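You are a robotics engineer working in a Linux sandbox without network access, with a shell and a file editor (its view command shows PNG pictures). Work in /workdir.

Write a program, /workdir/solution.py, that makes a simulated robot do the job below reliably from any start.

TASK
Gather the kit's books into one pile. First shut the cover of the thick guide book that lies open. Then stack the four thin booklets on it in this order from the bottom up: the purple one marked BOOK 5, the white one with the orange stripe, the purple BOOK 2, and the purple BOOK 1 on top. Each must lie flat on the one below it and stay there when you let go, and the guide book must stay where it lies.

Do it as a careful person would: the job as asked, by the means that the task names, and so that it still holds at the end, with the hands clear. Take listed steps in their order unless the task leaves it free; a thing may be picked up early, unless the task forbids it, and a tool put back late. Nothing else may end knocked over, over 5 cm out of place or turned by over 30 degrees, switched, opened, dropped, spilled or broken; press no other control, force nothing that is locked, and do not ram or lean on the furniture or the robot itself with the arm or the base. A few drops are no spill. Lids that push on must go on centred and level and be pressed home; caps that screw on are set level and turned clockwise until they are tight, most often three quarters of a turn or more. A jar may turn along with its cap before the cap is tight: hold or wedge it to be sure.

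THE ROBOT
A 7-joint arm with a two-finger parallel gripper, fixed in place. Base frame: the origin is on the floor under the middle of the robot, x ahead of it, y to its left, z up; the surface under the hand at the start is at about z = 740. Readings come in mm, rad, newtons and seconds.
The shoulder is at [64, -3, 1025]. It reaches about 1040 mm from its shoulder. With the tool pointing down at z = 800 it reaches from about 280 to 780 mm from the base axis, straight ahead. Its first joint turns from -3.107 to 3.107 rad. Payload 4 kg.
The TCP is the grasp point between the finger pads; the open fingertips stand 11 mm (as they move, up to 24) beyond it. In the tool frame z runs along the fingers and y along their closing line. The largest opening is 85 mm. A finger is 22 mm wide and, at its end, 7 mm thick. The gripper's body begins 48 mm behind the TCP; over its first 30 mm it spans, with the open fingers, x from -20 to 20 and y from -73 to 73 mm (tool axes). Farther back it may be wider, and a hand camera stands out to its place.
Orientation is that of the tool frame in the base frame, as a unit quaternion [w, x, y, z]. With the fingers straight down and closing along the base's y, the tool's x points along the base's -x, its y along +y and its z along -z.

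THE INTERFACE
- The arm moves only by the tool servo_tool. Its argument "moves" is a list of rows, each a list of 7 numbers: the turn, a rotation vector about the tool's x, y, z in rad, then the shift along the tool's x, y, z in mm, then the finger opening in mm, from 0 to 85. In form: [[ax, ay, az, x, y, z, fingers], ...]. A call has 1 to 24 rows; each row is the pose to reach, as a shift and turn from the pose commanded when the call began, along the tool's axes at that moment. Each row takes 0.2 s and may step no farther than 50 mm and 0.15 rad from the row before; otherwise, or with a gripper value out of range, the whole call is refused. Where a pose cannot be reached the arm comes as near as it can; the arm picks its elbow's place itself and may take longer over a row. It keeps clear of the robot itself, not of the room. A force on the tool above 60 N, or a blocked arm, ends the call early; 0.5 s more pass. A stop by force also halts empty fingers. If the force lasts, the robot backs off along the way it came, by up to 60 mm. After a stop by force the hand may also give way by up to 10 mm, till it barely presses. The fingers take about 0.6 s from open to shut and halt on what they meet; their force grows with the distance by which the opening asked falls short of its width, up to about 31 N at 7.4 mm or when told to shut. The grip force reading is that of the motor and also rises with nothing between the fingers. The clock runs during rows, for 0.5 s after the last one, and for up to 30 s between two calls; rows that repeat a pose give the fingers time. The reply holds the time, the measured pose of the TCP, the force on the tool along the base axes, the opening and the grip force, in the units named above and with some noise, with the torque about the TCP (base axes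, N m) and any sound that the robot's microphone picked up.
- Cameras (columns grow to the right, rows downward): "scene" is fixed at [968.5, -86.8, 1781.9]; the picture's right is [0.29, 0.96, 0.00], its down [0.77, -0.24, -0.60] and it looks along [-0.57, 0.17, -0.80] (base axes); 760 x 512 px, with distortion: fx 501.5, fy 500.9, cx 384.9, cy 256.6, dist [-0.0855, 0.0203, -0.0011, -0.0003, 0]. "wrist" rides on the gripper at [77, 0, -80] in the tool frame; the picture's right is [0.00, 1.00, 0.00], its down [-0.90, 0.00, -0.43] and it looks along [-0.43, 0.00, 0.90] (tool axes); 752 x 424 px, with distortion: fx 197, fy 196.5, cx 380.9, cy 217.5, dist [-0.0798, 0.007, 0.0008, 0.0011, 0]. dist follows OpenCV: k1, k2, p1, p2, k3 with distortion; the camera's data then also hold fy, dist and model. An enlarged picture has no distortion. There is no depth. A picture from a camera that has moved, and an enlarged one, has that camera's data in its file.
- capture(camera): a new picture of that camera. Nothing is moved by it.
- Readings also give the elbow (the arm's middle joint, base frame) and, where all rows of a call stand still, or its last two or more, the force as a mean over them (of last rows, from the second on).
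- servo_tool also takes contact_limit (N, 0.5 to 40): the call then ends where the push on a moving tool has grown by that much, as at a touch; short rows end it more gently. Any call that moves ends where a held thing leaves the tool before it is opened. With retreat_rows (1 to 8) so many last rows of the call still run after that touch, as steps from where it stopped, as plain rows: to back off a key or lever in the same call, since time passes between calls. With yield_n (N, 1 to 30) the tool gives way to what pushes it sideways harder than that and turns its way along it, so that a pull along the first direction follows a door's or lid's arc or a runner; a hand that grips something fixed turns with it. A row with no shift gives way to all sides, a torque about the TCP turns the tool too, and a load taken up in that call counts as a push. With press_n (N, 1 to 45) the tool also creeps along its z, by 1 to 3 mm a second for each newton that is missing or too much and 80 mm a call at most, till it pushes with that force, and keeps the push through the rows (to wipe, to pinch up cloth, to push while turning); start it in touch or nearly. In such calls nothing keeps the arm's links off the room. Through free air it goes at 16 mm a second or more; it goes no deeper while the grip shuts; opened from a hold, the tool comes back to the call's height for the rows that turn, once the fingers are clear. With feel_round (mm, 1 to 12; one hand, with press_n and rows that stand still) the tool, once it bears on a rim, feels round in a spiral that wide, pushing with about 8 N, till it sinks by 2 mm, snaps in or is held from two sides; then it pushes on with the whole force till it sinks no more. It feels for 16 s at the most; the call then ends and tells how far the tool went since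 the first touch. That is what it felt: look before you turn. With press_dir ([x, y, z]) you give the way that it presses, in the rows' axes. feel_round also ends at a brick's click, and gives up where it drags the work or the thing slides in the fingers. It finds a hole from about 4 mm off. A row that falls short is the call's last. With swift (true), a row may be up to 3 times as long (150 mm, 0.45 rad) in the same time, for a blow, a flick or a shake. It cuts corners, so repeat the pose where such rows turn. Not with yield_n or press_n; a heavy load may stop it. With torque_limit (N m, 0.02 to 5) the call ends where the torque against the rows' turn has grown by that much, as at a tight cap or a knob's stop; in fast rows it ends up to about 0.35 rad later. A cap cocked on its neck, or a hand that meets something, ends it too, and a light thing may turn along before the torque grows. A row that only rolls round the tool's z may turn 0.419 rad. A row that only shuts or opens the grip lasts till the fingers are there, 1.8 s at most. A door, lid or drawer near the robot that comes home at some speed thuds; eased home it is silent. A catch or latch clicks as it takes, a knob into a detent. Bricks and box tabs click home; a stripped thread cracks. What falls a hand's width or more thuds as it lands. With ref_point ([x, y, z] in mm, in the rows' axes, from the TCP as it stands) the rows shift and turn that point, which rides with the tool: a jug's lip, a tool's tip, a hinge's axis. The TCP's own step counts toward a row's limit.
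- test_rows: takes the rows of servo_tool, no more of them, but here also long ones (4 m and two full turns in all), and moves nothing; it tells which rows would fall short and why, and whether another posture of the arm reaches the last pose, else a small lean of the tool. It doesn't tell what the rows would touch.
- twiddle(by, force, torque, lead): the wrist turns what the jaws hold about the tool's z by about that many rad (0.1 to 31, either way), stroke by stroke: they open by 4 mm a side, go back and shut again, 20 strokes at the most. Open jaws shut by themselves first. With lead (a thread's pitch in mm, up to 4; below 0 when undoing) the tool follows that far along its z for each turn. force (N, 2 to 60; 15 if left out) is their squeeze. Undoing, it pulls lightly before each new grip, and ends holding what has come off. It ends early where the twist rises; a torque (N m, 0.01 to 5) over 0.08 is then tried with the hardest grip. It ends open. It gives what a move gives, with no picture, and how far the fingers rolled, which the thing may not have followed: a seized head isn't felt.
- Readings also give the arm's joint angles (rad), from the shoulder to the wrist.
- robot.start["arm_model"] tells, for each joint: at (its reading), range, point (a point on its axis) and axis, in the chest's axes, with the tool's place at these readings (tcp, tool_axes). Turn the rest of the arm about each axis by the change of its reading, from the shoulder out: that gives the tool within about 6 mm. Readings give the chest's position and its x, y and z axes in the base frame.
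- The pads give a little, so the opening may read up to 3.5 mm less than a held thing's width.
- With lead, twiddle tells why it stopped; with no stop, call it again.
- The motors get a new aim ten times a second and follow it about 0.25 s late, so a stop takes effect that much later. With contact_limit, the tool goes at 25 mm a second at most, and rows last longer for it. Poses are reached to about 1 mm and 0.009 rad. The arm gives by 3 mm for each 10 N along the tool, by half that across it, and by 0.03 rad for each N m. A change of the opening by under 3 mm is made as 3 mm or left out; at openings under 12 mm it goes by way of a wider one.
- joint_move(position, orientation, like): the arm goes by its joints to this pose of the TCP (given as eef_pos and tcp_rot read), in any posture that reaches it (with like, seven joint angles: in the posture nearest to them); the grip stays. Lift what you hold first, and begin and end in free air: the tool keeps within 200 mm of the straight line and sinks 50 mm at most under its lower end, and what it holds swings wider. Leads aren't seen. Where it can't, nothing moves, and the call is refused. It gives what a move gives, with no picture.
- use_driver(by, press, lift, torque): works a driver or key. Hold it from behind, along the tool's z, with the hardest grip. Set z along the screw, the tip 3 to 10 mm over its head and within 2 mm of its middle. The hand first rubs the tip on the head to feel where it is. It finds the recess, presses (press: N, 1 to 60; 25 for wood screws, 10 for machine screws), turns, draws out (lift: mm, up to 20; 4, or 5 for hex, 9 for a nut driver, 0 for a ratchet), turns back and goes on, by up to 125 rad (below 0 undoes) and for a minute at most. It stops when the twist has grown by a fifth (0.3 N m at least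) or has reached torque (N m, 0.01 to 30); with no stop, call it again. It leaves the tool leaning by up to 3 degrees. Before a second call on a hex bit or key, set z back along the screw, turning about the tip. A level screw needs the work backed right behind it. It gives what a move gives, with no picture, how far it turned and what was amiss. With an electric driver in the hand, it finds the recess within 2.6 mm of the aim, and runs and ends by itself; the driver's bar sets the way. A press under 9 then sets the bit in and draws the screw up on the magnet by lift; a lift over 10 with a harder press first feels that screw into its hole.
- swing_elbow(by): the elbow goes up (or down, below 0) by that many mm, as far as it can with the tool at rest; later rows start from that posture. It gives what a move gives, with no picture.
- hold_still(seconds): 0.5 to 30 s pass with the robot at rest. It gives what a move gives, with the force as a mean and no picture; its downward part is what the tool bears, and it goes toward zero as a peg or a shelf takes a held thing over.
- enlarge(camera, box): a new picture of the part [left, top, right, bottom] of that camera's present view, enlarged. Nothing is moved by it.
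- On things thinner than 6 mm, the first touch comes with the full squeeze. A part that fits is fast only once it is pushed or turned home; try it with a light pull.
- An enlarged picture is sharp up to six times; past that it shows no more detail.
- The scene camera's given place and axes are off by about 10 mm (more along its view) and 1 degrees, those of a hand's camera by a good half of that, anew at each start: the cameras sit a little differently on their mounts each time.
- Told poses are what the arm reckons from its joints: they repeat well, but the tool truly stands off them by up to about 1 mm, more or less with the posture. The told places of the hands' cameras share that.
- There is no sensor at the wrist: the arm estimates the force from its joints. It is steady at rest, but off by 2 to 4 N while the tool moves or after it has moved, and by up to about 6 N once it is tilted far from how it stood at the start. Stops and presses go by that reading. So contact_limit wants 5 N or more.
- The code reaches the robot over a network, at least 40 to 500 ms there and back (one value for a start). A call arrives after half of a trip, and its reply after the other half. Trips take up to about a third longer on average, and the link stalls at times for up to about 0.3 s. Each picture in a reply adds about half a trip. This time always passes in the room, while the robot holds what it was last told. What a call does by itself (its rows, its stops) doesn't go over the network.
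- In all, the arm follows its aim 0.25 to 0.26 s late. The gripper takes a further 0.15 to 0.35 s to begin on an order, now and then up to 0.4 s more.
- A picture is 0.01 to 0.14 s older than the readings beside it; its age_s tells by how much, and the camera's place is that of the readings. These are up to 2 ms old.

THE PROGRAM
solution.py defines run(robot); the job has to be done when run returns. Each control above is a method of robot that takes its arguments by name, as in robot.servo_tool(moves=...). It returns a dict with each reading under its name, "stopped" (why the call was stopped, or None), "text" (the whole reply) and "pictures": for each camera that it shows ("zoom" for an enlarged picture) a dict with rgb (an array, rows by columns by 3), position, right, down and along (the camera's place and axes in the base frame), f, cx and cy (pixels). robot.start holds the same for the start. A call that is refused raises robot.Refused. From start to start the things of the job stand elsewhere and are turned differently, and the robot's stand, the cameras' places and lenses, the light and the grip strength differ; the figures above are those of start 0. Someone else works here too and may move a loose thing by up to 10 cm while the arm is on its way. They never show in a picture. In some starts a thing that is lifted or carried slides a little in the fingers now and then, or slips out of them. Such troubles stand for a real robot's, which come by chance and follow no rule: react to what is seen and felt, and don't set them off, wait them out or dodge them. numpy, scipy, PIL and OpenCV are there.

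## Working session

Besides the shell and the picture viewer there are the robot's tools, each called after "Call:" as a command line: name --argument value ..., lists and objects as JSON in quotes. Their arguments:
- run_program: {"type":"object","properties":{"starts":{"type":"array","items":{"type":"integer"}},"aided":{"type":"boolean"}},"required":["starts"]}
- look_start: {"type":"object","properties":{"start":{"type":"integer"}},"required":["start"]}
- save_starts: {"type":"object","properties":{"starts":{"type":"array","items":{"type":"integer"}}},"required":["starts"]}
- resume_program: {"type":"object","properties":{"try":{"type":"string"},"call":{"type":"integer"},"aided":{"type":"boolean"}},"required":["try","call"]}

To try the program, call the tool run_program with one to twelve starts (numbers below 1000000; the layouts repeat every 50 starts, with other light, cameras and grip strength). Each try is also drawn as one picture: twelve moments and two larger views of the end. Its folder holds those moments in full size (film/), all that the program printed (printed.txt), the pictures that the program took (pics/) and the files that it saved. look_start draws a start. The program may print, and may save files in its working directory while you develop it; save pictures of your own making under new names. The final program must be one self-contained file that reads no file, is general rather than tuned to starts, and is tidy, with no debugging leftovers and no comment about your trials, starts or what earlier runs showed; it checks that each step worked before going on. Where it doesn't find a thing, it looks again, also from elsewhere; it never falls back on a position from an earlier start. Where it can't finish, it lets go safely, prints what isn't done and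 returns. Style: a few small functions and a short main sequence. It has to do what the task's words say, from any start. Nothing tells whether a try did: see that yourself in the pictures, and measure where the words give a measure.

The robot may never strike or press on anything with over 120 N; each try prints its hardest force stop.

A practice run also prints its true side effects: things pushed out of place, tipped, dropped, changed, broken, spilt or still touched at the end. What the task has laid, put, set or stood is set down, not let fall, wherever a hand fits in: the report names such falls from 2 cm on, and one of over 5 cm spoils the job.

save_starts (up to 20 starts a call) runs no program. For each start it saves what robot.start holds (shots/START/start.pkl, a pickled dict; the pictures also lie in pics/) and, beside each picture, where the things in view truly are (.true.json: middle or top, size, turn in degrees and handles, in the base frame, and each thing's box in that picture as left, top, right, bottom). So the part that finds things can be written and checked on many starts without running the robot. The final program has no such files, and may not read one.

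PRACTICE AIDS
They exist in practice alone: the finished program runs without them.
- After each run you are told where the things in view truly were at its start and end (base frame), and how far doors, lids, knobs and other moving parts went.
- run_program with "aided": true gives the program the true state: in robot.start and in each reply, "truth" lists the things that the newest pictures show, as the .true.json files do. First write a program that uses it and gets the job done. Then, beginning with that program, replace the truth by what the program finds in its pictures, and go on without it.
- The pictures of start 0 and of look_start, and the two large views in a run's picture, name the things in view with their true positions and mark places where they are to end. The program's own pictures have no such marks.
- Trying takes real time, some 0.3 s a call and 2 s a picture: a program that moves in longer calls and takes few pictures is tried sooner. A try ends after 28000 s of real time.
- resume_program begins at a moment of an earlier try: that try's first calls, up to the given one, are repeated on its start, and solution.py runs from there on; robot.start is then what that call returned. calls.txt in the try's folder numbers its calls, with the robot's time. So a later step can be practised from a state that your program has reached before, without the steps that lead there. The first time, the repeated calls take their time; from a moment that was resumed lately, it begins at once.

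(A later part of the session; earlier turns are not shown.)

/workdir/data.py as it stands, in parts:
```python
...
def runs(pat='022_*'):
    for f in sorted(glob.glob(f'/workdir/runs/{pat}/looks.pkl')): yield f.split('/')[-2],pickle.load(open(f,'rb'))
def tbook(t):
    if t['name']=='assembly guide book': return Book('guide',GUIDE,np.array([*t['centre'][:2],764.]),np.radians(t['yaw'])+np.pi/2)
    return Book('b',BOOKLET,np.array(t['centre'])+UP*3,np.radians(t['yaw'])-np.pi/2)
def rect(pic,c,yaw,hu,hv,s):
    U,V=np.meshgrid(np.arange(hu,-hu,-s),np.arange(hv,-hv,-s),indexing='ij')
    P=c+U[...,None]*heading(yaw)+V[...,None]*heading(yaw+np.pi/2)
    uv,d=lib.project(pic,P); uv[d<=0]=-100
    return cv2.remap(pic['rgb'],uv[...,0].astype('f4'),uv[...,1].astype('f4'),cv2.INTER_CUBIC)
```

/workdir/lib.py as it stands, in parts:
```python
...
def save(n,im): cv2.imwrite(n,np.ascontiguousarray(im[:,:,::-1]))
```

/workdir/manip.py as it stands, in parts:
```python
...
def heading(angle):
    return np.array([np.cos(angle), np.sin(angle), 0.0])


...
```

View /workdir/my/t.png

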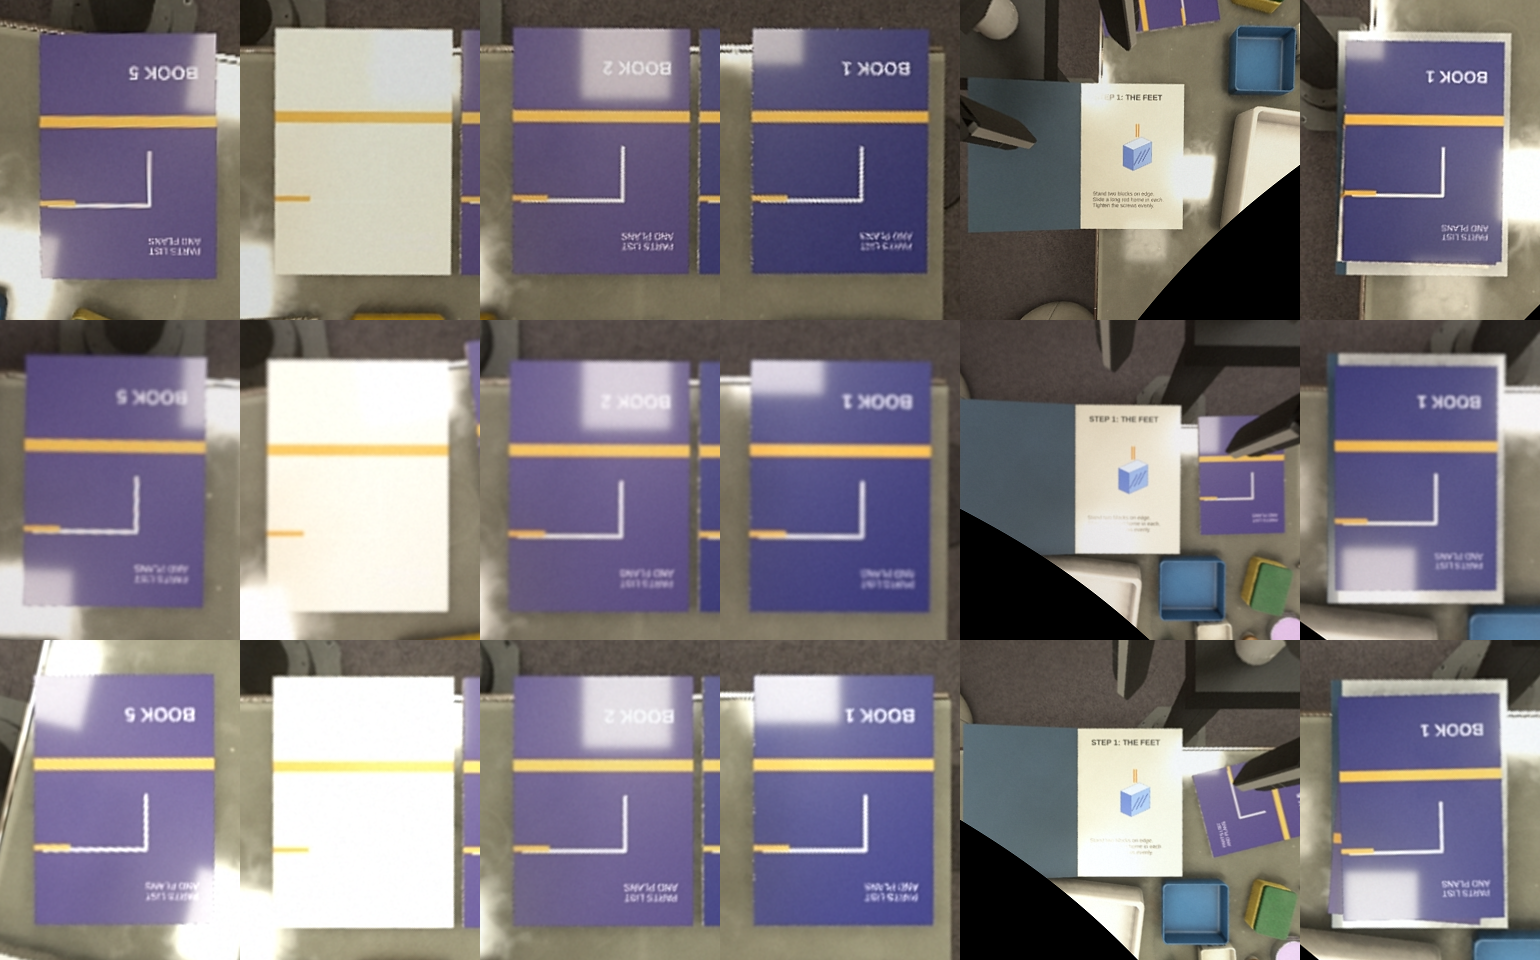

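```bash
cd /workdir; ls; cat manip.py
```

```text
__pycache__
aided.py
base.py
data.py
lib.py
manip.py
mont.py
my
offl.py
pics
runs
shots
solution.py
start0
steps.py
summ.py
import itertools
from dataclasses import dataclass, replace

import cv2
import numpy as np
from scipy import ndimage, optimize
from scipy.spatial.transform import Rotation

# Lengths are in mm and angles in rad, in the robot's base frame.
UP = np.array([0.0, 0.0, 1.0])
TABLE = 740.0
BOOKLET = (250.0, 180.0, 6.0)
GUIDE = (297.0, 210.0, 24.0)
ORDER = ("BOOK 5", "white booklet", "BOOK 2", "BOOK 1")

SHOULDER = np.array([60.0, 0.0, 1025.0])
UPPER_ARM, FOREARM, HAND = 421.0, 314.5, 309.5
POSTS = (((60.0, 0.0), 48.0), ((-45.0, 175.0), 28.0))  # the arm's foot and the mast: place, radius
MOST_SWING = np.radians(100)  # of the arm to the left, before it meets the mast
HAND_BALLS = np.array([[0, 0, -100, 50], [0, 0, -200, 45], [0, 0, -310, 58], [84, 0, -100, 22], [55, 0, -155, 40]])

PITCH = np.radians(30)  # slope of a finger that goes under an edge
TILT = np.radians(18)  # slope of a carried booklet
GAPE = 48.0  # opening of the fingers round an edge
BITE = 28.0  # length of finger under an edge
CREEP = 7.0  # how far a booklet slides from the hand while it is taken up and let down
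OVERHANG = 45.0  # of a booklet over the table's edge, where it is taken


class Stuck(Exception):
    """The job cannot go on."""


class Stopped(Exception):
    """A move ended early or fell short."""


# ---------------------------------------------------------------- geometry

def unit(v):
    return v / np.linalg.norm(v)


def heading(angle):
    return np.array([np.cos(angle), np.sin(angle), 0.0])


def spin(vector):
    return cv2.Rodrigues(np.asarray(vector, float))[0]


def turn_between(a, b):
    return Rotation.from_matrix(a.T @ b).as_rotvec()


def wrap(angle, period=2 * np.pi):
    return (angle + period / 2) % period - period / 2


def axes(z, x):
    """Tool axes with the fingers along z and the camera toward x."""
    z = unit(z)
    x = unit(x - z * (z @ x))
    return np.column_stack([x, np.cross(z, x), z])


@dataclass
class Book:
    """A book lying flat: the middle of its top face, and the way its title end points."""
    name: str
    size: tuple
    centre: np.ndarray
    yaw: float

    def half(self, angle):
        """How far the outline reaches from the middle in this direction."""
        return (self.size[0] * abs(np.cos(angle - self.yaw)) + self.size[1] * abs(np.sin(angle - self.yaw))) / 2

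    def shifted(self, by):
        return replace(self, centre=self.centre + by)

    def gap(self, other):
        """Free distance between two outlines, below zero where they overlap."""
        normals = [book.yaw + k * np.pi / 2 for book in (self, other) for k in (0, 1)]
        return np.max([abs((self.centre - other.centre) @ heading(a)) - self.half(a) - other.half(a) for a in normals], 0)


# ---------------------------------------------------------------- the arm

def posture(p, R):
    """Six joint angles that give this tool pose with the elbow straight up."""
    wrist = p - HAND * R[:, 2] - SHOULDER
    far = np.linalg.norm(wrist)
    bend = np.arccos(np.clip((far**2 - UPPER_ARM**2 - FOREARM**2) / (2 * UPPER_ARM * FOREARM), -1, 1))
    lean = np.arccos(wrist[2] / far) - np.arctan2(FOREARM * np.sin(bend), UPPER_ARM + FOREARM * np.cos(bend))
    swing = np.arctan2(wrist[1], wrist[0])
    forearm = Rotation.from_euler("ZY", [swing, lean + bend]).as_matrix()
    return np.array([swing, lean, bend, *Rotation.from_matrix(forearm.T @ R @ spin(np.pi * UP)).as_euler("ZYZ")])


def tool_pose(q):
    """The inverse of posture()."""
    upper, forearm = Rotation.from_euler("ZY", [[q[0], q[1]], [q[0], q[1] + q[2]]]).as_matrix()
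    R = forearm @ Rotation.from_euler("ZYZ", q[3:]).as_matrix() @ spin(np.pi * UP)
    return SHOULDER + UPPER_ARM * upper[:, 2] + FOREARM * forearm[:, 2] + HAND * R[:, 2], R


def clearance(poses, offsets=0.0):
    """The least room that these poses leave to the ends of the arm's reach and to the robot's own posts."""
    p, R = np.array([pose[0] for pose in poses]) + offsets, np.array([pose[1] for pose in poses])
    wrist = p - HAND * R[:, :, 2] - SHOULDER
    far = np.linalg.norm(wrist, axis=-1)
    balls = p[..., None, :2] + (HAND_BALLS[:, :3] @ R.transpose(0, 2, 1))[..., :2]
    posts = [(np.linalg.norm(balls - at, axis=-1) - HAND_BALLS[:, 3]).min(-1) - radius for at, radius in POSTS]
    past_mast = 200 * (MOST_SWING - np.arctan2(wrist[..., 1], wrist[..., 0]))
    return np.min([far - 250, 725 - far, past_mast, *posts], axis=(0, -1))


def fingertip(opening):
    """How far the fingertips stand beyond the TCP."""
    return 24 - 57 * (1 - np.sqrt(1 - ((opening / 2 - 5) / 57) ** 2))


def finger_under(point, R, top, opening, bite=BITE):
    """The pose in which the lower finger bears a point, `bite` behind its tip; `top` is roughly the way to the other."""
    across = R[:, 1] * np.sign(R[:, 1] @ top)
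    return point + R[:, 2] * (bite - fingertip(opening)) + across * opening / 2, R, opening


def moved(pose, by):
    return pose[0] + by, pose[1], pose[2]


class Arm:
    """Moves the tool through poses (position, axes, opening) in the base frame."""

    def __init__(self, robot):
        self.robot = robot
        self.opening = 85.0
        self.read(robot.start)

    def read(self, reply):
        self.reply = reply
        self.p = np.array(reply["eef_pos"], float)
        self.R = Rotation.from_quat(reply["tcp_rot"], scalar_first=True).as_matrix()
        return reply

    @property
    def pose(self):
        return self.p, self.R, self.opening

    def follow(self, poses, step=45.0, slack=8.0, **options):
        """Goes straight from pose to pose; raises Stopped where that fails."""
        rows = []
        for (p, R, w), (p1, R1, w1) in zip([self.pose, *poses], poses):
            turn = turn_between(R, R1)
            n = int(max(np.linalg.norm(p1 - p) / step, np.linalg.norm(turn) / 0.13)) + 1
            rows += [(p + (p1 - p) * t, R @ spin(turn * t), w + (w1 - w) * t) for t in np.arange(1, n + 1) / n]
        for first in range(0, len(rows), 24):
            part = rows[first:first + 24]
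            moves = [[*turn_between(self.R, R), *(self.R.T @ (p - self.p)), np.clip(w, 0, 85)] for p, R, w in part]
            try:
                reply = self.read(self.robot.servo_tool(moves=np.array(moves).tolist(), **options))
            except self.robot.Refused as refusal:
                raise Stopped(str(refusal)) from None
            self.opening = min(reply["width"], 85.0) if reply["stopped"] else part[-1][2]
            if reply["stopped"] or np.linalg.norm(self.p - part[-1][0]) > slack:
                raise Stopped(reply["stopped"] or "the arm fell short")

    def travel(self, pose):
        """Crosses free air by way of elbow-up postures, never lower than both ends."""
        begin, end = posture(self.p, self.R), posture(*pose[:2])
        roll = -self.reply["joint angles"][6]
        begin[5] = roll + wrap(begin[5] - roll)
        poses = []
        for t in np.linspace(0, 1, int(np.abs(end - begin).max() / 0.08) + 2)[1:]:
            p, R = tool_pose(begin + (end - begin) * t)
            p[2] = max(p[2], min(self.p[2], pose[0][2]))
            poses.append((p, R, pose[2]))
        self.opening = pose[2]
        self.follow([*poses, pose], slack=15.0)

    def unfold(self, pose):
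        """Goes to a pose in free air by the joints, into the elbow-up posture; tells whether that was possible."""
        swing, lean, bend, twist, tip, roll = posture(*pose[:2])
        try:
            self.read(self.robot.joint_move(position=pose[0].tolist(), like=[swing, lean, 0.0, bend, -twist, tip, -roll],
                                            orientation=Rotation.from_matrix(pose[1]).as_quat(scalar_first=True).tolist()))
        except self.robot.Refused:
            return False
        return True

    def touch_down(self, most):
        """Sinks until the tool meets something; tells whether it did."""
        try:
            self.follow([moved(self.pose, -UP * most)], step=4.0, contact_limit=6.0)
        except Stopped as stop:
            return "force" in str(stop)
        return False

    def rise(self, by):
        """Lifts the empty hand; letting go of what it pressed on may end a call, so it goes on."""
        goal = moved(self.pose, UP * by)
        for _ in range(3):
            try:
                return self.follow([goal], step=25.0)
            except Stopped:
                continue


# ---------------------------------------------------------------- the guide's cover

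def cover_swing(guide, radius, skew):
    """Poses that hook the open cover by its nearer side edge, swing it over and slide out from under it."""
    shut = heading(guide.yaw - np.pi / 2)
    hinge = guide.centre - shut * GUIDE[1] / 2
    out = heading(guide.yaw) * np.sign(heading(guide.yaw) @ (SHOULDER - hinge))
    z = spin(UP * skew) @ -out * np.cos(PITCH) - UP * np.sin(PITCH)

    def bearing(degrees, opening):
        angle = np.radians(degrees)
        along = shut * np.cos(angle) + UP * np.sin(angle)
        top = (UP * np.cos(angle) - shut * np.sin(angle)) * np.sign(np.cos(angle))
        x = np.cross(top, z)
        return finger_under(hinge + out * GUIDE[0] / 2 + radius * along, axes(z, -x * np.sign(x @ along)), top, opening, 20.0)

    hooked = moved(bearing(175, 60), -UP * (7 + 6 * abs(np.tan(skew))))
    before = moved(hooked, -z * 45)
    last = np.degrees(np.arcsin(18 / radius))
    arc = [bearing(a, np.interp(abs(a - 90), [15, 70], [28, 60])) for a in [*range(175, 95, -5), *np.linspace(80, last, 16)]]
    free = moved(arc[-1], out * 38)
    return [moved(before, UP * 90), before, hooked], arc, [free, moved(free, UP * 100)]


def plan_cover(guide):
    """The swing with the most room, as far from the hinge and as square to the edge as that allows."""
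    def merit(choice):
        room = clearance(sum(cover_swing(guide, *choice), []))
        return min(room, 30) + choice[0] / 15 - 12 * abs(choice[1])
    return cover_swing(guide, *max(itertools.product((80, 110, 140, 170), np.radians(range(-40, 41, 10))), key=merit))


# ---------------------------------------------------------------- taking and laying a booklet

@dataclass
class Grip:
    """A hold on a booklet's edge: the edge's inward normal from the booklet's yaw, the place along it, the hand's slant."""
    side: float
    along: float
    slant: float

    def edge_point(self, book, tilt=0.0):
        """Where the finger bears the edge when the booklet is tipped up about the opposite edge."""
        normal = book.yaw + self.side
        depth, left = book.half(normal), heading(normal + np.pi / 2)
        pivot = book.centre - UP * BOOKLET[2] + heading(normal) * depth
        return pivot + left * self.along - spin(left * tilt) @ heading(normal) * 2 * depth

    def axes(self, book, share):
        """From a sloping finger under the flat booklet (share 0) to pads in the tipped booklet's plane (share 1)."""
        normal = book.yaw + self.side
        aim = normal + self.slant
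        flat = axes(heading(aim), heading(aim + np.copysign(np.pi / 2, self.slant)))
        sloping = spin(heading(aim + np.pi / 2) * PITCH) @ flat
        return sloping @ spin(turn_between(sloping, spin(heading(normal + np.pi / 2) * TILT) @ flat) * share)

    def bearing(self, book, share, opening=GAPE):
        """The open hand with the edge resting on its lower finger; at share 1 it has only to shut."""
        corner = 11 * abs(np.tan(self.slant)) * np.sin(PITCH) * (1 - share)
        tilt = (TILT - (GAPE - BOOKLET[2]) / (4 * book.half(book.yaw + self.side))) * share
        return finger_under(self.edge_point(book, tilt) - UP * corner, self.axes(book, share), UP, opening)

    def holding(self, book):
        return *self.bearing(book, 1)[:2], 0.0

    def approach(self, book):
        under = moved(self.bearing(book, 0, 85.0), -UP * 6)
        before = moved(under, -under[1][:, 2] * 60)
        return [moved(before, UP * 90), before, under]

    def carry(self, book, goal):
        """Up, and across at a little more than the pile's height."""
        poses = []
        for t in np.linspace(0, 1, 7):
            centre = book.centre + (goal.centre - book.centre) * t
            centre[2] = goal.centre[2] + 22
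            poses.append(self.holding(replace(book, centre=centre, yaw=book.yaw + (goal.yaw - book.yaw) * t)))
        return poses

    def release(self, goal):
        """Lowers the edge on the lower finger, and draws the finger out just above the pile."""
        low = moved(finger_under(self.edge_point(goal), self.axes(goal, 0), UP, GAPE), UP * (BITE * np.sin(PITCH) + 8))
        free = moved(low, -heading(goal.yaw + self.side) * (BITE + 12))
        return [self.bearing(goal, 1), low, free, moved(free, UP * 100)]


def slide_corners(shift):
    """A slide's start, bend and end: it goes toward the table's edge early, clear of the things farther in."""
    bend = np.clip(shift, [-np.inf, -60, 0], [np.inf, 60, 0])
    return np.stack([0 * shift, bend, shift], -2)


def possible_slides(book, grip, others, edge):
    """Shifts that bring the gripped edge over the table's edge and keep clear of the other books."""
    outward = edge - OVERHANG - grip.edge_point(book)[0]
    sideways = np.arange(-1000.0, 300.0, 10.0)
    shifts = np.column_stack([np.full_like(sideways, outward), sideways, 0 * sideways])
    if -7 < outward < 9:
        shifts[sideways == 0] = 0
    ends = book.centre + shifts
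    free = (ends[:, 0] > edge + 30) & (ends[:, 1] <= max(book.centre[1], 450)) & (ends[:, 1] > others[0].centre[1])
    corners = slide_corners(shifts)
    swept = book.shifted(np.linspace(corners[:, :-1], corners[:, 1:], 20))
    for other in others:
        free &= swept.gap(other).min((0, 2)) >= min(book.gap(other) - 1, 14)
    return shifts[free]


def plan_move(book, pile, others, edge, failed=()):
    """Chooses where to slide the booklet first, how to hold it, and how it is to lie on the pile."""
    side = wrap(-book.yaw) - wrap(-book.yaw, np.pi / 2)
    square = wrap(pile.yaw - book.yaw, np.pi / 2)
    plans = []
    for along in np.linspace(-1, 1, 5) * (book.half(book.yaw + side + np.pi / 2) - 34):
        shifts = possible_slides(book, Grip(side, along, 0), [pile, *others], edge)
        for slant, quarter in itertools.product(np.radians([-48, -35, -20, -5, 5, 20, 35, 48]), (-1, 0, 1)):
            grip = Grip(side, along, slant)
            yaw = book.yaw + square + quarter * np.pi / 2
            goal = replace(book, centre=pile.centre + UP * BOOKLET[2] - heading(yaw + side) * CREEP, yaw=yaw)
            poses = [*grip.approach(book), *grip.carry(book, goal), *grip.release(goal)]
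            share = np.r_[np.ones(3), np.linspace(1, 0, 7), np.zeros(4)]
            room = clearance(poses, shifts[:, None] * share[:, None])
            crosswise = abs(wrap(goal.yaw - pile.yaw, np.pi)) > 1
            way = np.abs(book.centre[1] + shifts[:, 1] - pile.centre[1])
            merit = np.minimum(room, 25) - 40 * crosswise - 12 * shifts.any(1) - abs(along) / 15 - 5 * abs(slant) - way / 60
            merit -= 15 * failed.count(slant)
            plans += [(merit[i], shifts[i], grip, goal) for i in np.flatnonzero(room > 0)]
    return max(plans, key=lambda plan: plan[0], default=(-np.inf, None, None, None))
```

```bash
cd /workdir; cat steps.py; echo ------; cat aided.py; echo ------; cat data.py; echo -----; cat lib.py; echo ----; cat offl.py
```

```text
from manip import *


def pressing(point, yaw):
    """The pose with the shut fingertips on this point, leaning outward only as far as the reach needs."""
    away = (point - SHOULDER) * [1, 1, 0]
    lean = np.arcsin(np.clip((np.linalg.norm(away) - 680) / (HAND + 24), 0, 0.7))
    R = spin(np.cross(unit(away), UP) * lean) @ axes(-UP, heading(yaw))
    return point - R[:, 2] * fingertip(0) + UP * 11 * np.sin(lean), R, 0.0


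def drag(arm, eyes, book, corners, turn=0.0, pace=26.0, spot=None):
    """Presses on the booklet and draws it briskly through a list of shifts; while it slides it turns with the fingers."""
    spot = book.centre if spot is None else spot
    yaw = np.arctan2(spot[1], spot[0] - SHOULDER[0])
    path = []
    for begin, end in zip(corners, corners[1:]):
        path += list(np.linspace(begin, end, int(np.linalg.norm(end - begin) / pace) + 2)[1:])
    path = [corners[0], corners[0], 0.3 * path[0], *path]
    arm.travel(pressing(spot + UP * 90, yaw))
    try:
        arm.follow([pressing(spot + UP * 12, yaw)])
        if not arm.touch_down(30):
            raise Stopped("nothing under the fingers")
        eyes.confirm(book)
        depth = UP * (arm.p - pressing(spot, yaw)[0] - PRESS_DEPTH)
        turns = np.r_[0, 0, np.linspace(0, turn, len(path) - 2)]
        arm.follow([moved(pressing(spot + by, yaw + angle), depth) for by, angle in zip(path[:24], turns)], step=49.0, slack=25.0)
    finally:
        arm.rise(90)


def straighten(arm, eyes, book, edge):
    """Turns a booklet square to the table's edge by short strokes toward the edge and back."""
    turn = -wrap(book.yaw, np.pi / 2)
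    outward = edge - OVERHANG + replace(book, yaw=book.yaw + turn).half(0) - book.centre[0]
    stops = [0.0, outward] + [outward + 32, outward] * int(np.ceil((abs(turn) / TURN_RATE - abs(outward)) / 64))
    drag(arm, eyes, book, np.outer(stops, heading(0)), turn, pace=12.0)


def slide(arm, eyes, book, shift, others, run_up):
    """Slides a booklet; one that has caught on the table is drawn back first, to pass the place at speed."""
    corners = list(slide_corners(shift))
    back = -np.sign(shift[1]) * heading(np.pi / 2) * 45
    if run_up and abs(shift[1]) > 15 and all(book.shifted(back).gap(other) > 10 for other in others):
        corners[1] = back + shift * [1, 0, 0]
    drag(arm, eyes, book, corners)


TURN_RATE = np.radians(0.17)
PRESS_DEPTH = 4.5


def swing_cover(arm, eyes, guide):
    (hover, before, hooked), arc, (free, above) = plan_cover(guide)
    arm.travel(hover)
    arm.follow([before])
    eyes.confirm(guide)
    arm.follow([hooked], step=12.0)
    arm.follow(arc, step=25.0)
    arm.follow([free], step=5.0)
    arm.follow([above])


def holds(arm):
    return 3 < arm.reply["width"] < 9


def take(arm, eyes, book, grip):
    """Puts a finger under the overhanging edge, tips the booklet up and shuts the fingers on it."""
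    hover, before, under = grip.approach(book)
    arm.travel(hover)
    arm.follow([before])
    eyes.confirm(book)
    arm.follow([under], step=12.0)
    arm.follow([grip.bearing(book, t, np.interp(t, [0.3, 1], [85, GAPE])) for t in np.linspace(0, 1, 11)], step=12.0)
    arm.follow([grip.holding(book)] * 3)
    eyes.note('shut', book, grip, TILT)
    if not holds(arm):
        raise Stopped("the fingers missed the booklet")


def lay(arm, eyes, grip, goal):
    """Stands the low edge down, lowers the held edge and draws the finger out."""
    opened, low, free, above = grip.release(goal)
    arm.follow([grip.holding(goal)], step=6.0)
    eyes.note('down', goal, grip, TILT)
    arm.follow([(*opened[:2], opening) for opening in (12, 20, 28, 36, 42, GAPE, GAPE)])
    arm.follow([low], step=8.0)
    arm.follow([free], step=6.0)
    arm.follow([above])


def lift_over(arm, eyes, book, grip, goal):
    take(arm, eyes, book, grip)
    arm.follow(grip.carry(book, goal), step=30.0)
    lay(arm, eyes, grip, goal)


def viewpoint(point, height, roll=0.0):
    """A pose from which the hand's camera looks down on a point, past the open fingers."""
    away = (point - SHOULDER) * [1, 1, 0]
    camera = SHOULDER * [1, 1, 0] + unit(away) * np.clip(np.linalg.norm(away), 340, 690) + UP * (TABLE + height)
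    sight = axes(point - camera, spin(UP * roll) @ away)
    R = sight @ spin([0, np.radians(10), 0])
    return camera - R @ [77, 0, -80], R, 85.0
------
import sys,pickle; sys.path.insert(0,'/workdir')
from steps import *
from offl import world
VERBOSE=True
def fmt(t): return '(%.0f %.0f %.0f y%.0f t%s)'%(*t['centre'],t.get('yaw',t.get('now')),t.get('tilt'))
class Eyes:
    def __init__(s,arm): s.arm=arm; s.data=[]; s.done=[]
    def shot(s,tag,book):
        r=s.arm.robot.capture(camera='wrist'); s.T=r['truth']
        s.data.append(dict(tag=tag,name=book and book.name,prior=book and (book.centre,book.yaw),pic=r['pictures']['wrist'],truth=[t for t in s.T if 'book' in t['name']],p=s.arm.p,R=s.arm.R,w=s.arm.reply['width']))
    def true(s,book):
        if book.name=='guide':
            t=[t for t in s.T if t['name']=='assembly guide book'][0]
            return replace(book,centre=np.array([*t['centre'][:2],764.]),yaw=np.radians(t['yaw'])+np.pi/2)
        L=[t for t in s.T if t['name']=='plan booklet' and not any(np.linalg.norm(np.array(t['centre'])+UP*3-d.centre)<2.5 or (abs(t['centre'][2]+3-d.centre[2])<1 and not t['tilt']) for d in s.done)]
        t=min(L,key=lambda t:np.linalg.norm(np.array(t['centre'])+UP*3-book.centre)); s.t=t
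        return replace(book,centre=np.array(t['centre'])+UP*3,yaw=np.radians(t['yaw'])-np.pi/2)
    def look(s,book):
        s.arm.travel(viewpoint(book.centre,340)); s.shot('look',book); return s.true(book)
    def note(s,tag,book,grip,tilt):
        if not VERBOSE: return
        n=heading(book.yaw+grip.side); l=np.cross(UP,n); D=book.half(book.yaw+grip.side)
        c=book.centre-UP*3+n*(D-D*np.cos(tilt)+3*np.sin(tilt))+UP*D*np.sin(tilt)
        L=[t for t in s.arm.robot.capture(camera='scene')['truth'] if t['name']=='plan booklet']
        t=min(L,key=lambda t:np.linalg.norm((t['centre']-c)*[1,1,3])); d=t['centre']-c
        if abs(d@n-6)>8 or abs(d@l)>5: print(' %s in%.0f l%.0f u%.0f y%.0f t%s'%(tag,d@n,d@l,d[2],np.degrees(wrap(np.radians(t['yaw']-90)-book.yaw)),t['tilt']))
    def confirm(s,book):
        s.shot('confirm',book)
        try: b=s.true(book)
        except Exception: print('unseen'); return
        if np.linalg.norm(b.centre-book.centre)>8: raise Stopped('moved by %s'%np.round(b.centre-book.centre))
def run(robot):
    arm=Arm(robot); eyes=Eyes(arm)
    try: job(robot,arm,eyes)
    finally: pickle.dump(eyes.data,open('looks.pkl','wb'))
def job(robot,arm,eyes):
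    T={}
    if not arm.unfold(viewpoint(np.array([600,0,740.]),440)): print('NO UNFOLD')
    for pt,roll in (((430,520,740),-.6),((430,100,740),0),((430,-350,740),.3),((430,100,740),1.4)):
        arm.travel(viewpoint(np.array(pt,float),440,roll)); eyes.shot('survey',None)
        T.update({(t['name'],tuple(t['centre'])):t for t in eyes.T})
    guide,books,edge=world(list(T.values()))
    for k in range(3):
        guide=eyes.look(guide)
        if [t for t in eyes.T if 'cover' in t['name'] and 'guide' in t['name']][0]['now']<5: break
        try: swing_cover(arm,eyes,guide)
        except Stopped as e: print('STOP cover',e); arm.rise(90)
    for i,b in enumerate(books):
      pile=guide.shifted(UP*6*i); log=b.name+':'; slid=False
      for attempt in range(16):
        n=eyes.look(b); log+=' [%.0f %.0f %.0f]'%(*(n.centre-b.centre)[:2],np.degrees(wrap(n.yaw-b.yaw))); b=n
        if b.centre[2]>750:
            log+=' on pile '+fmt(eyes.t); eyes.done.append(b); break
        try:
            m,sh,g,goal=plan_move(b,pile,books[i+1:],edge)
            if m<-5 and abs(wrap(b.yaw,np.pi/2))>np.radians(4):
                log+=' straighten %.0f'%np.degrees(wrap(b.yaw,np.pi/2)); straighten(arm,eyes,b,edge); b=replace(b,yaw=b.yaw-wrap(b.yaw,np.pi/2)); continue
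            if sh.any():
                log+=' slide %.0f %.0f'%(*sh[:2],); slide(arm,eyes,b,sh,[pile,*books[i+1:]],slid); slid=True; b=b.shifted(sh); continue
            log+=' lift a%.0f s%.0f t%.0f'%(g.along,np.degrees(g.slant),np.degrees(goal.yaw-b.yaw))
            lift_over(arm,eyes,b,g,goal); b=goal
        except Stopped as e:
            log+=' STOP %s at %s'%(e,np.round(arm.p))
            if 'moved' not in str(e) and 'limit' not in str(e):
                eyes.T=robot.capture(camera='scene')['truth']; print(log,[fmt(t) for t in eyes.T if 'book' in t['name']]); return
            arm.rise(90)
      print(log)
    print('t',arm.reply['time'])
------
import pickle,glob,numpy as np,cv2
from manip import *
import lib
def runs(pat='022_*'):
    for f in sorted(glob.glob(f'/workdir/runs/{pat}/looks.pkl')): yield f.split('/')[-2],pickle.load(open(f,'rb'))
def tbook(t):
    if t['name']=='assembly guide book': return Book('guide',GUIDE,np.array([*t['centre'][:2],764.]),np.radians(t['yaw'])+np.pi/2)
    return Book('b',BOOKLET,np.array(t['centre'])+UP*3,np.radians(t['yaw'])-np.pi/2)
def rect(pic,c,yaw,hu,hv,s):
    U,V=np.meshgrid(np.arange(hu,-hu,-s),np.arange(hv,-hv,-s),indexing='ij')
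    P=c+U[...,None]*heading(yaw)+V[...,None]*heading(yaw+np.pi/2)
    uv,d=lib.project(pic,P); uv[d<=0]=-100
    return cv2.remap(pic['rgb'],uv[...,0].astype('f4'),uv[...,1].astype('f4'),cv2.INTER_CUBIC)
-----
import pickle,json,numpy as np,cv2
def load(s): return pickle.load(open(f'/workdir/shots/{s}/start.pkl','rb'))
def truth(s):
    th={}
    for c in ('scene','wrist'):
        for t in json.load(open(f'/workdir/shots/{s}/pics/000_{c}.true.json'))['things']:
            th[(t['name'],tuple(t['centre']))]=t
    return list(th.values())
def project(p,P):
    d=np.asarray(P,float)-p['position']
    z=d@np.asarray(p['along']); x=d@np.asarray(p['right'])/z; y=d@np.asarray(p['down'])/z
    k1,k2,p1,p2,k3=p.get('dist',np.zeros(5)); r=x*x+y*y; g=1+k1*r+k2*r*r+k3*r**3
    u=x*g+2*p1*x*y+p2*(r+2*x*x); v=y*g+p1*(r+2*y*y)+2*p2*x*y
    return np.stack([u*p['f']+p['cx'],v*p.get('fy',p['f'])+p['cy']],-1),z
def top(p,z,x0,x1,y0,y1,s=1.0):
    X,Y=np.meshgrid(np.arange(x0,x1,s),np.arange(y0,y1,s),indexing='ij')
    uv,d=project(p,np.stack([X,Y,X*0+z],-1)); uv[d<=0]=-100
    return cv2.remap(p['rgb'],uv[...,0].astype('f4'),uv[...,1].astype('f4'),cv2.INTER_CUBIC)
def grid(im,x0,y0,s,step=100):
    im=np.ascontiguousarray(im); h,w=im.shape[:2]; o=im.copy()
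    for x in range(int(np.ceil(x0/step)*step),int(x0+h*s),step):
        r=int((x-x0)/s); cv2.line(o,(0,r),(w,r),(0,255,0),1); cv2.putText(im,str(x),(0,r-2),0,.4,(255,255,0));cv2.putText(o,str(x),(0,r-2),0,.4,(255,255,0))
    for y in range(int(np.ceil(y0/step)*step),int(y0+w*s),step):
        c=int((y-y0)/s); cv2.line(o,(c,0),(c,h),(0,255,0),1); cv2.putText(im,str(y),(c+2,10),0,.4,(255,255,0));cv2.putText(o,str(y),(c+2,10),0,.4,(255,255,0))
    return cv2.addWeighted(im,.65,o,.35,0)
def save(n,im): cv2.imwrite(n,np.ascontiguousarray(im[:,:,::-1]))
----
import time,sys
from manip import *
import lib
def world(T):
    g=[t for t in T if t['name']=='assembly guide book'][0]; cov=[t for t in T if t['name']=='guide book cover'][0]
    u=np.array(g['centre'])-cov['pivot']
    guide=Book('guide',GUIDE,np.array([*g['centre'][:2],764.]),np.radians(g['yaw'])+np.pi/2)
    B=sorted([t for t in T if t['name']=='plan booklet'],key=lambda t:t['centre'][1])
    books=[Book(n,BOOKLET,np.array([*t['centre'][:2],746.]),np.radians(t['yaw'])-np.pi/2) for n,t in zip(ORDER,B)]
    xs=[b.centre[0] for b in books if b.centre[0] in (390,440,490) and abs(wrap(b.yaw-np.pi))<1e-3]
    return guide,books,xs[-1]-110
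if __name__=='__main__':
  for s in range(40):
    guide,books,edge=world(lib.truth(s))
    t0=time.time()
    def merit(choice):
        room = clearance(sum(cover_swing(guide, *choice), []))
        return min(room, 30) + choice[0] / 15 - 12 * abs(choice[1])
    ch=max(itertools.product((80, 110, 140, 170), np.radians(range(-40, 41, 10))), key=merit)
    o=f'{s} e{edge:.0f} cov r{ch[0]} sk{np.degrees(ch[1]):.0f} m{clearance(sum(cover_swing(guide,*ch),[])):.0f} |'
    pile=guide
    for i,b in enumerate(books):
        try:
            m,sh,g,goal=plan_move(b,pile,books[i+1:],edge)
            if m<-5 and abs(wrap(b.yaw,np.pi/2))>.07: o+=' STR(%.0f)'%m; b=replace(b,yaw=b.yaw-wrap(b.yaw,np.pi/2)); m,sh,g,goal=plan_move(b,pile,books[i+1:],edge)
            if sh is None: raise Stuck
            th=b.shifted(sh)
            room = clearance([*g.approach(th), *g.carry(th, goal), *g.release(goal)])
            o+=f" y{th.centre[1]:.0f}({sh[1]:.0f}) s{g.along:.0f} g{np.degrees(g.slant):.0f} t{np.degrees(goal.yaw-b.yaw):.0f}{'X' if abs(wrap(goal.yaw - pile.yaw, np.pi)) > 1 else ''} m{room:.0f} M{m:.0f} |"
        except Stuck: o+=' NONE |'
        pile=pile.shifted(UP*6)
    print(o,'%.0fs'%(time.time()-t0),flush=True)
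```

```bash
cd /workdir; python -c "
from data import *
for n,L in runs('*'):
    print(n,len(L),[ (d['tag'][0]) for d in L].count('s'))
n,L=next(runs())
print(L[0]['pic'].keys()); print(L[0]['truth'][:3]); print({k:v for k,v in L[0]['pic'].items() if k!='rgb'})
ims=[]
for n,L in runs():
    S=[d for d in L if d['tag']=='survey']
    ims.append(np.hstack([cv2.resize(d['pic']['rgb'],None,fx=.6,fy=.6,interpolation=cv2.INTER_AREA) for d in S]))
lib.save('my/t.png',np.vstack(ims))
"
```

```text
012_start0 25 4
012_start27 0 0
012_start8 42 4
014_start0 26 4
014_start27 37 4
019_start0 11 4
019_start17 14 4
019_start30 13 4
019_start9 27 4
022_start0 31 4
022_start1 35 4
022_start17 31 4
022_start2 27 4
022_start3 35 4
022_start30 33 4
dict_keys(['position', 'right', 'down', 'along', 'f', 'cx', 'cy', 'fy', 'dist', 'model', 'age_s', 'rgb'])
[{'name': 'guide book cover', 'centre': [147.0, -295.0, 772.0], 'handles': [[45.0, -296.0, 782.0]], 'moves': 'turns', 'axis': [0.01, -1.0, 0.0], 'pivot': [252.0, -294.0, 763.0], 'now': 175.0, 'shut_open': [0.0, 175.0]}, {'name': 'plan booklet', 'centre': [401.0, 72.0, 743.0], 'size': [180.0, 250.0, 6.0], 'yaw': -81.0, 'tilt': 0, 'foot_top_z': [740.0, 746.0]}, {'name': 'assembly guide book', 'centre': [357.0, -292.0, 751.0], 'size': [210.0, 297.0, 22.0], 'yaw': 1.0, 'tilt': 0, 'foot_top_z': [740.0, 762.0]}]
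{'position': array([ 430.4,  521. , 1181.4]), 'right': array([ 0.3394, -0.9407,  0.0018]), 'down': array([-0.908 , -0.3272,  0.2618]), 'along': array([-0.2456, -0.0905, -0.9651]), 'f': 197.0, 'cx': 380.9, 'cy': 217.5, 'fy': 196.5, 'dist': array([-0.0798,  0.007 ,  0.0008,  0.0011,  0.    ]), 'model': 'radial', 'age_s': 0.019}
```

View /workdir/my/t.png

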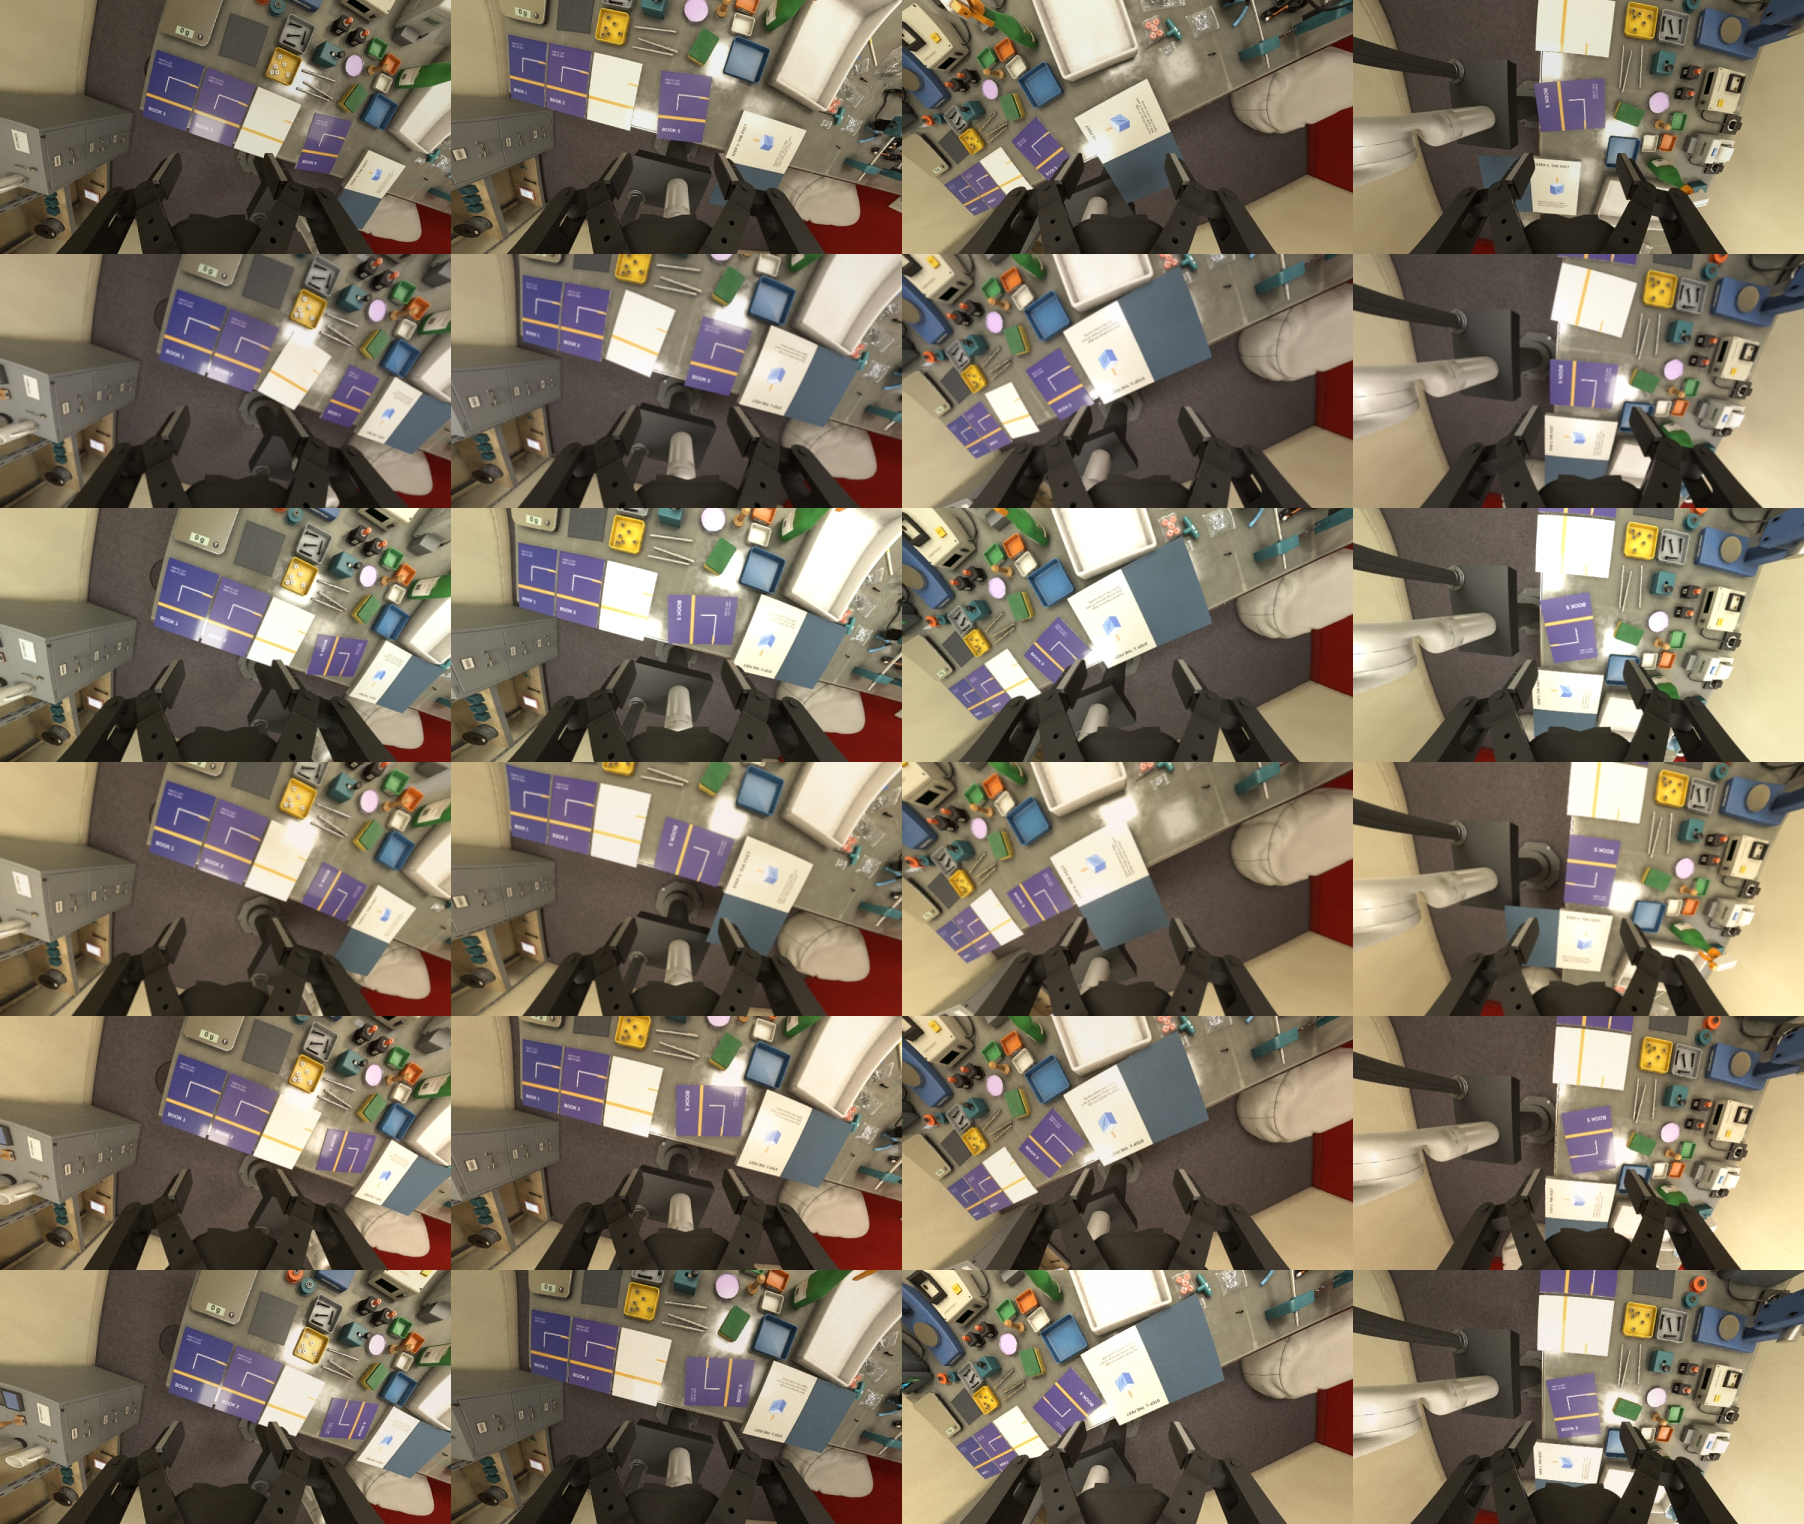

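```bash
cd /workdir; python -c "
from data import *
rows=[]
for n,L in runs():
    if n[-2:] not in ('t0','t1','17'): continue
    g=[tbook(t) for d in L for t in d['truth'] if t['name']=='assembly guide book'][0]
    G=[d for d in L if d['tag']=='look' and d['name']=='guide']
    P=[d for d in L if d['tag']=='look' and d['name']!='guide' and d['prior'][0][2]>750]
    rows.append(np.hstack([rect(d['pic'],g.centre+heading(g.yaw+np.pi/2)*(40),g.yaw,210,200,1.4) for d in (G+P)[:6]]))
lib.save('my/t.png',np.vstack(rows))
n,L=next(runs('022_start3'))
C=[d for d in L if d['tag']=='confirm'][:12]
lib.save('my/t2.png',np.vstack([np.hstack([cv2.resize(d['pic']['rgb'],None,fx=.55,fy=.55,interpolation=cv2.INTER_AREA) for d in C[i:i+4]]) for i in (0,4,8)]))
"
```

```text
(no output)
```

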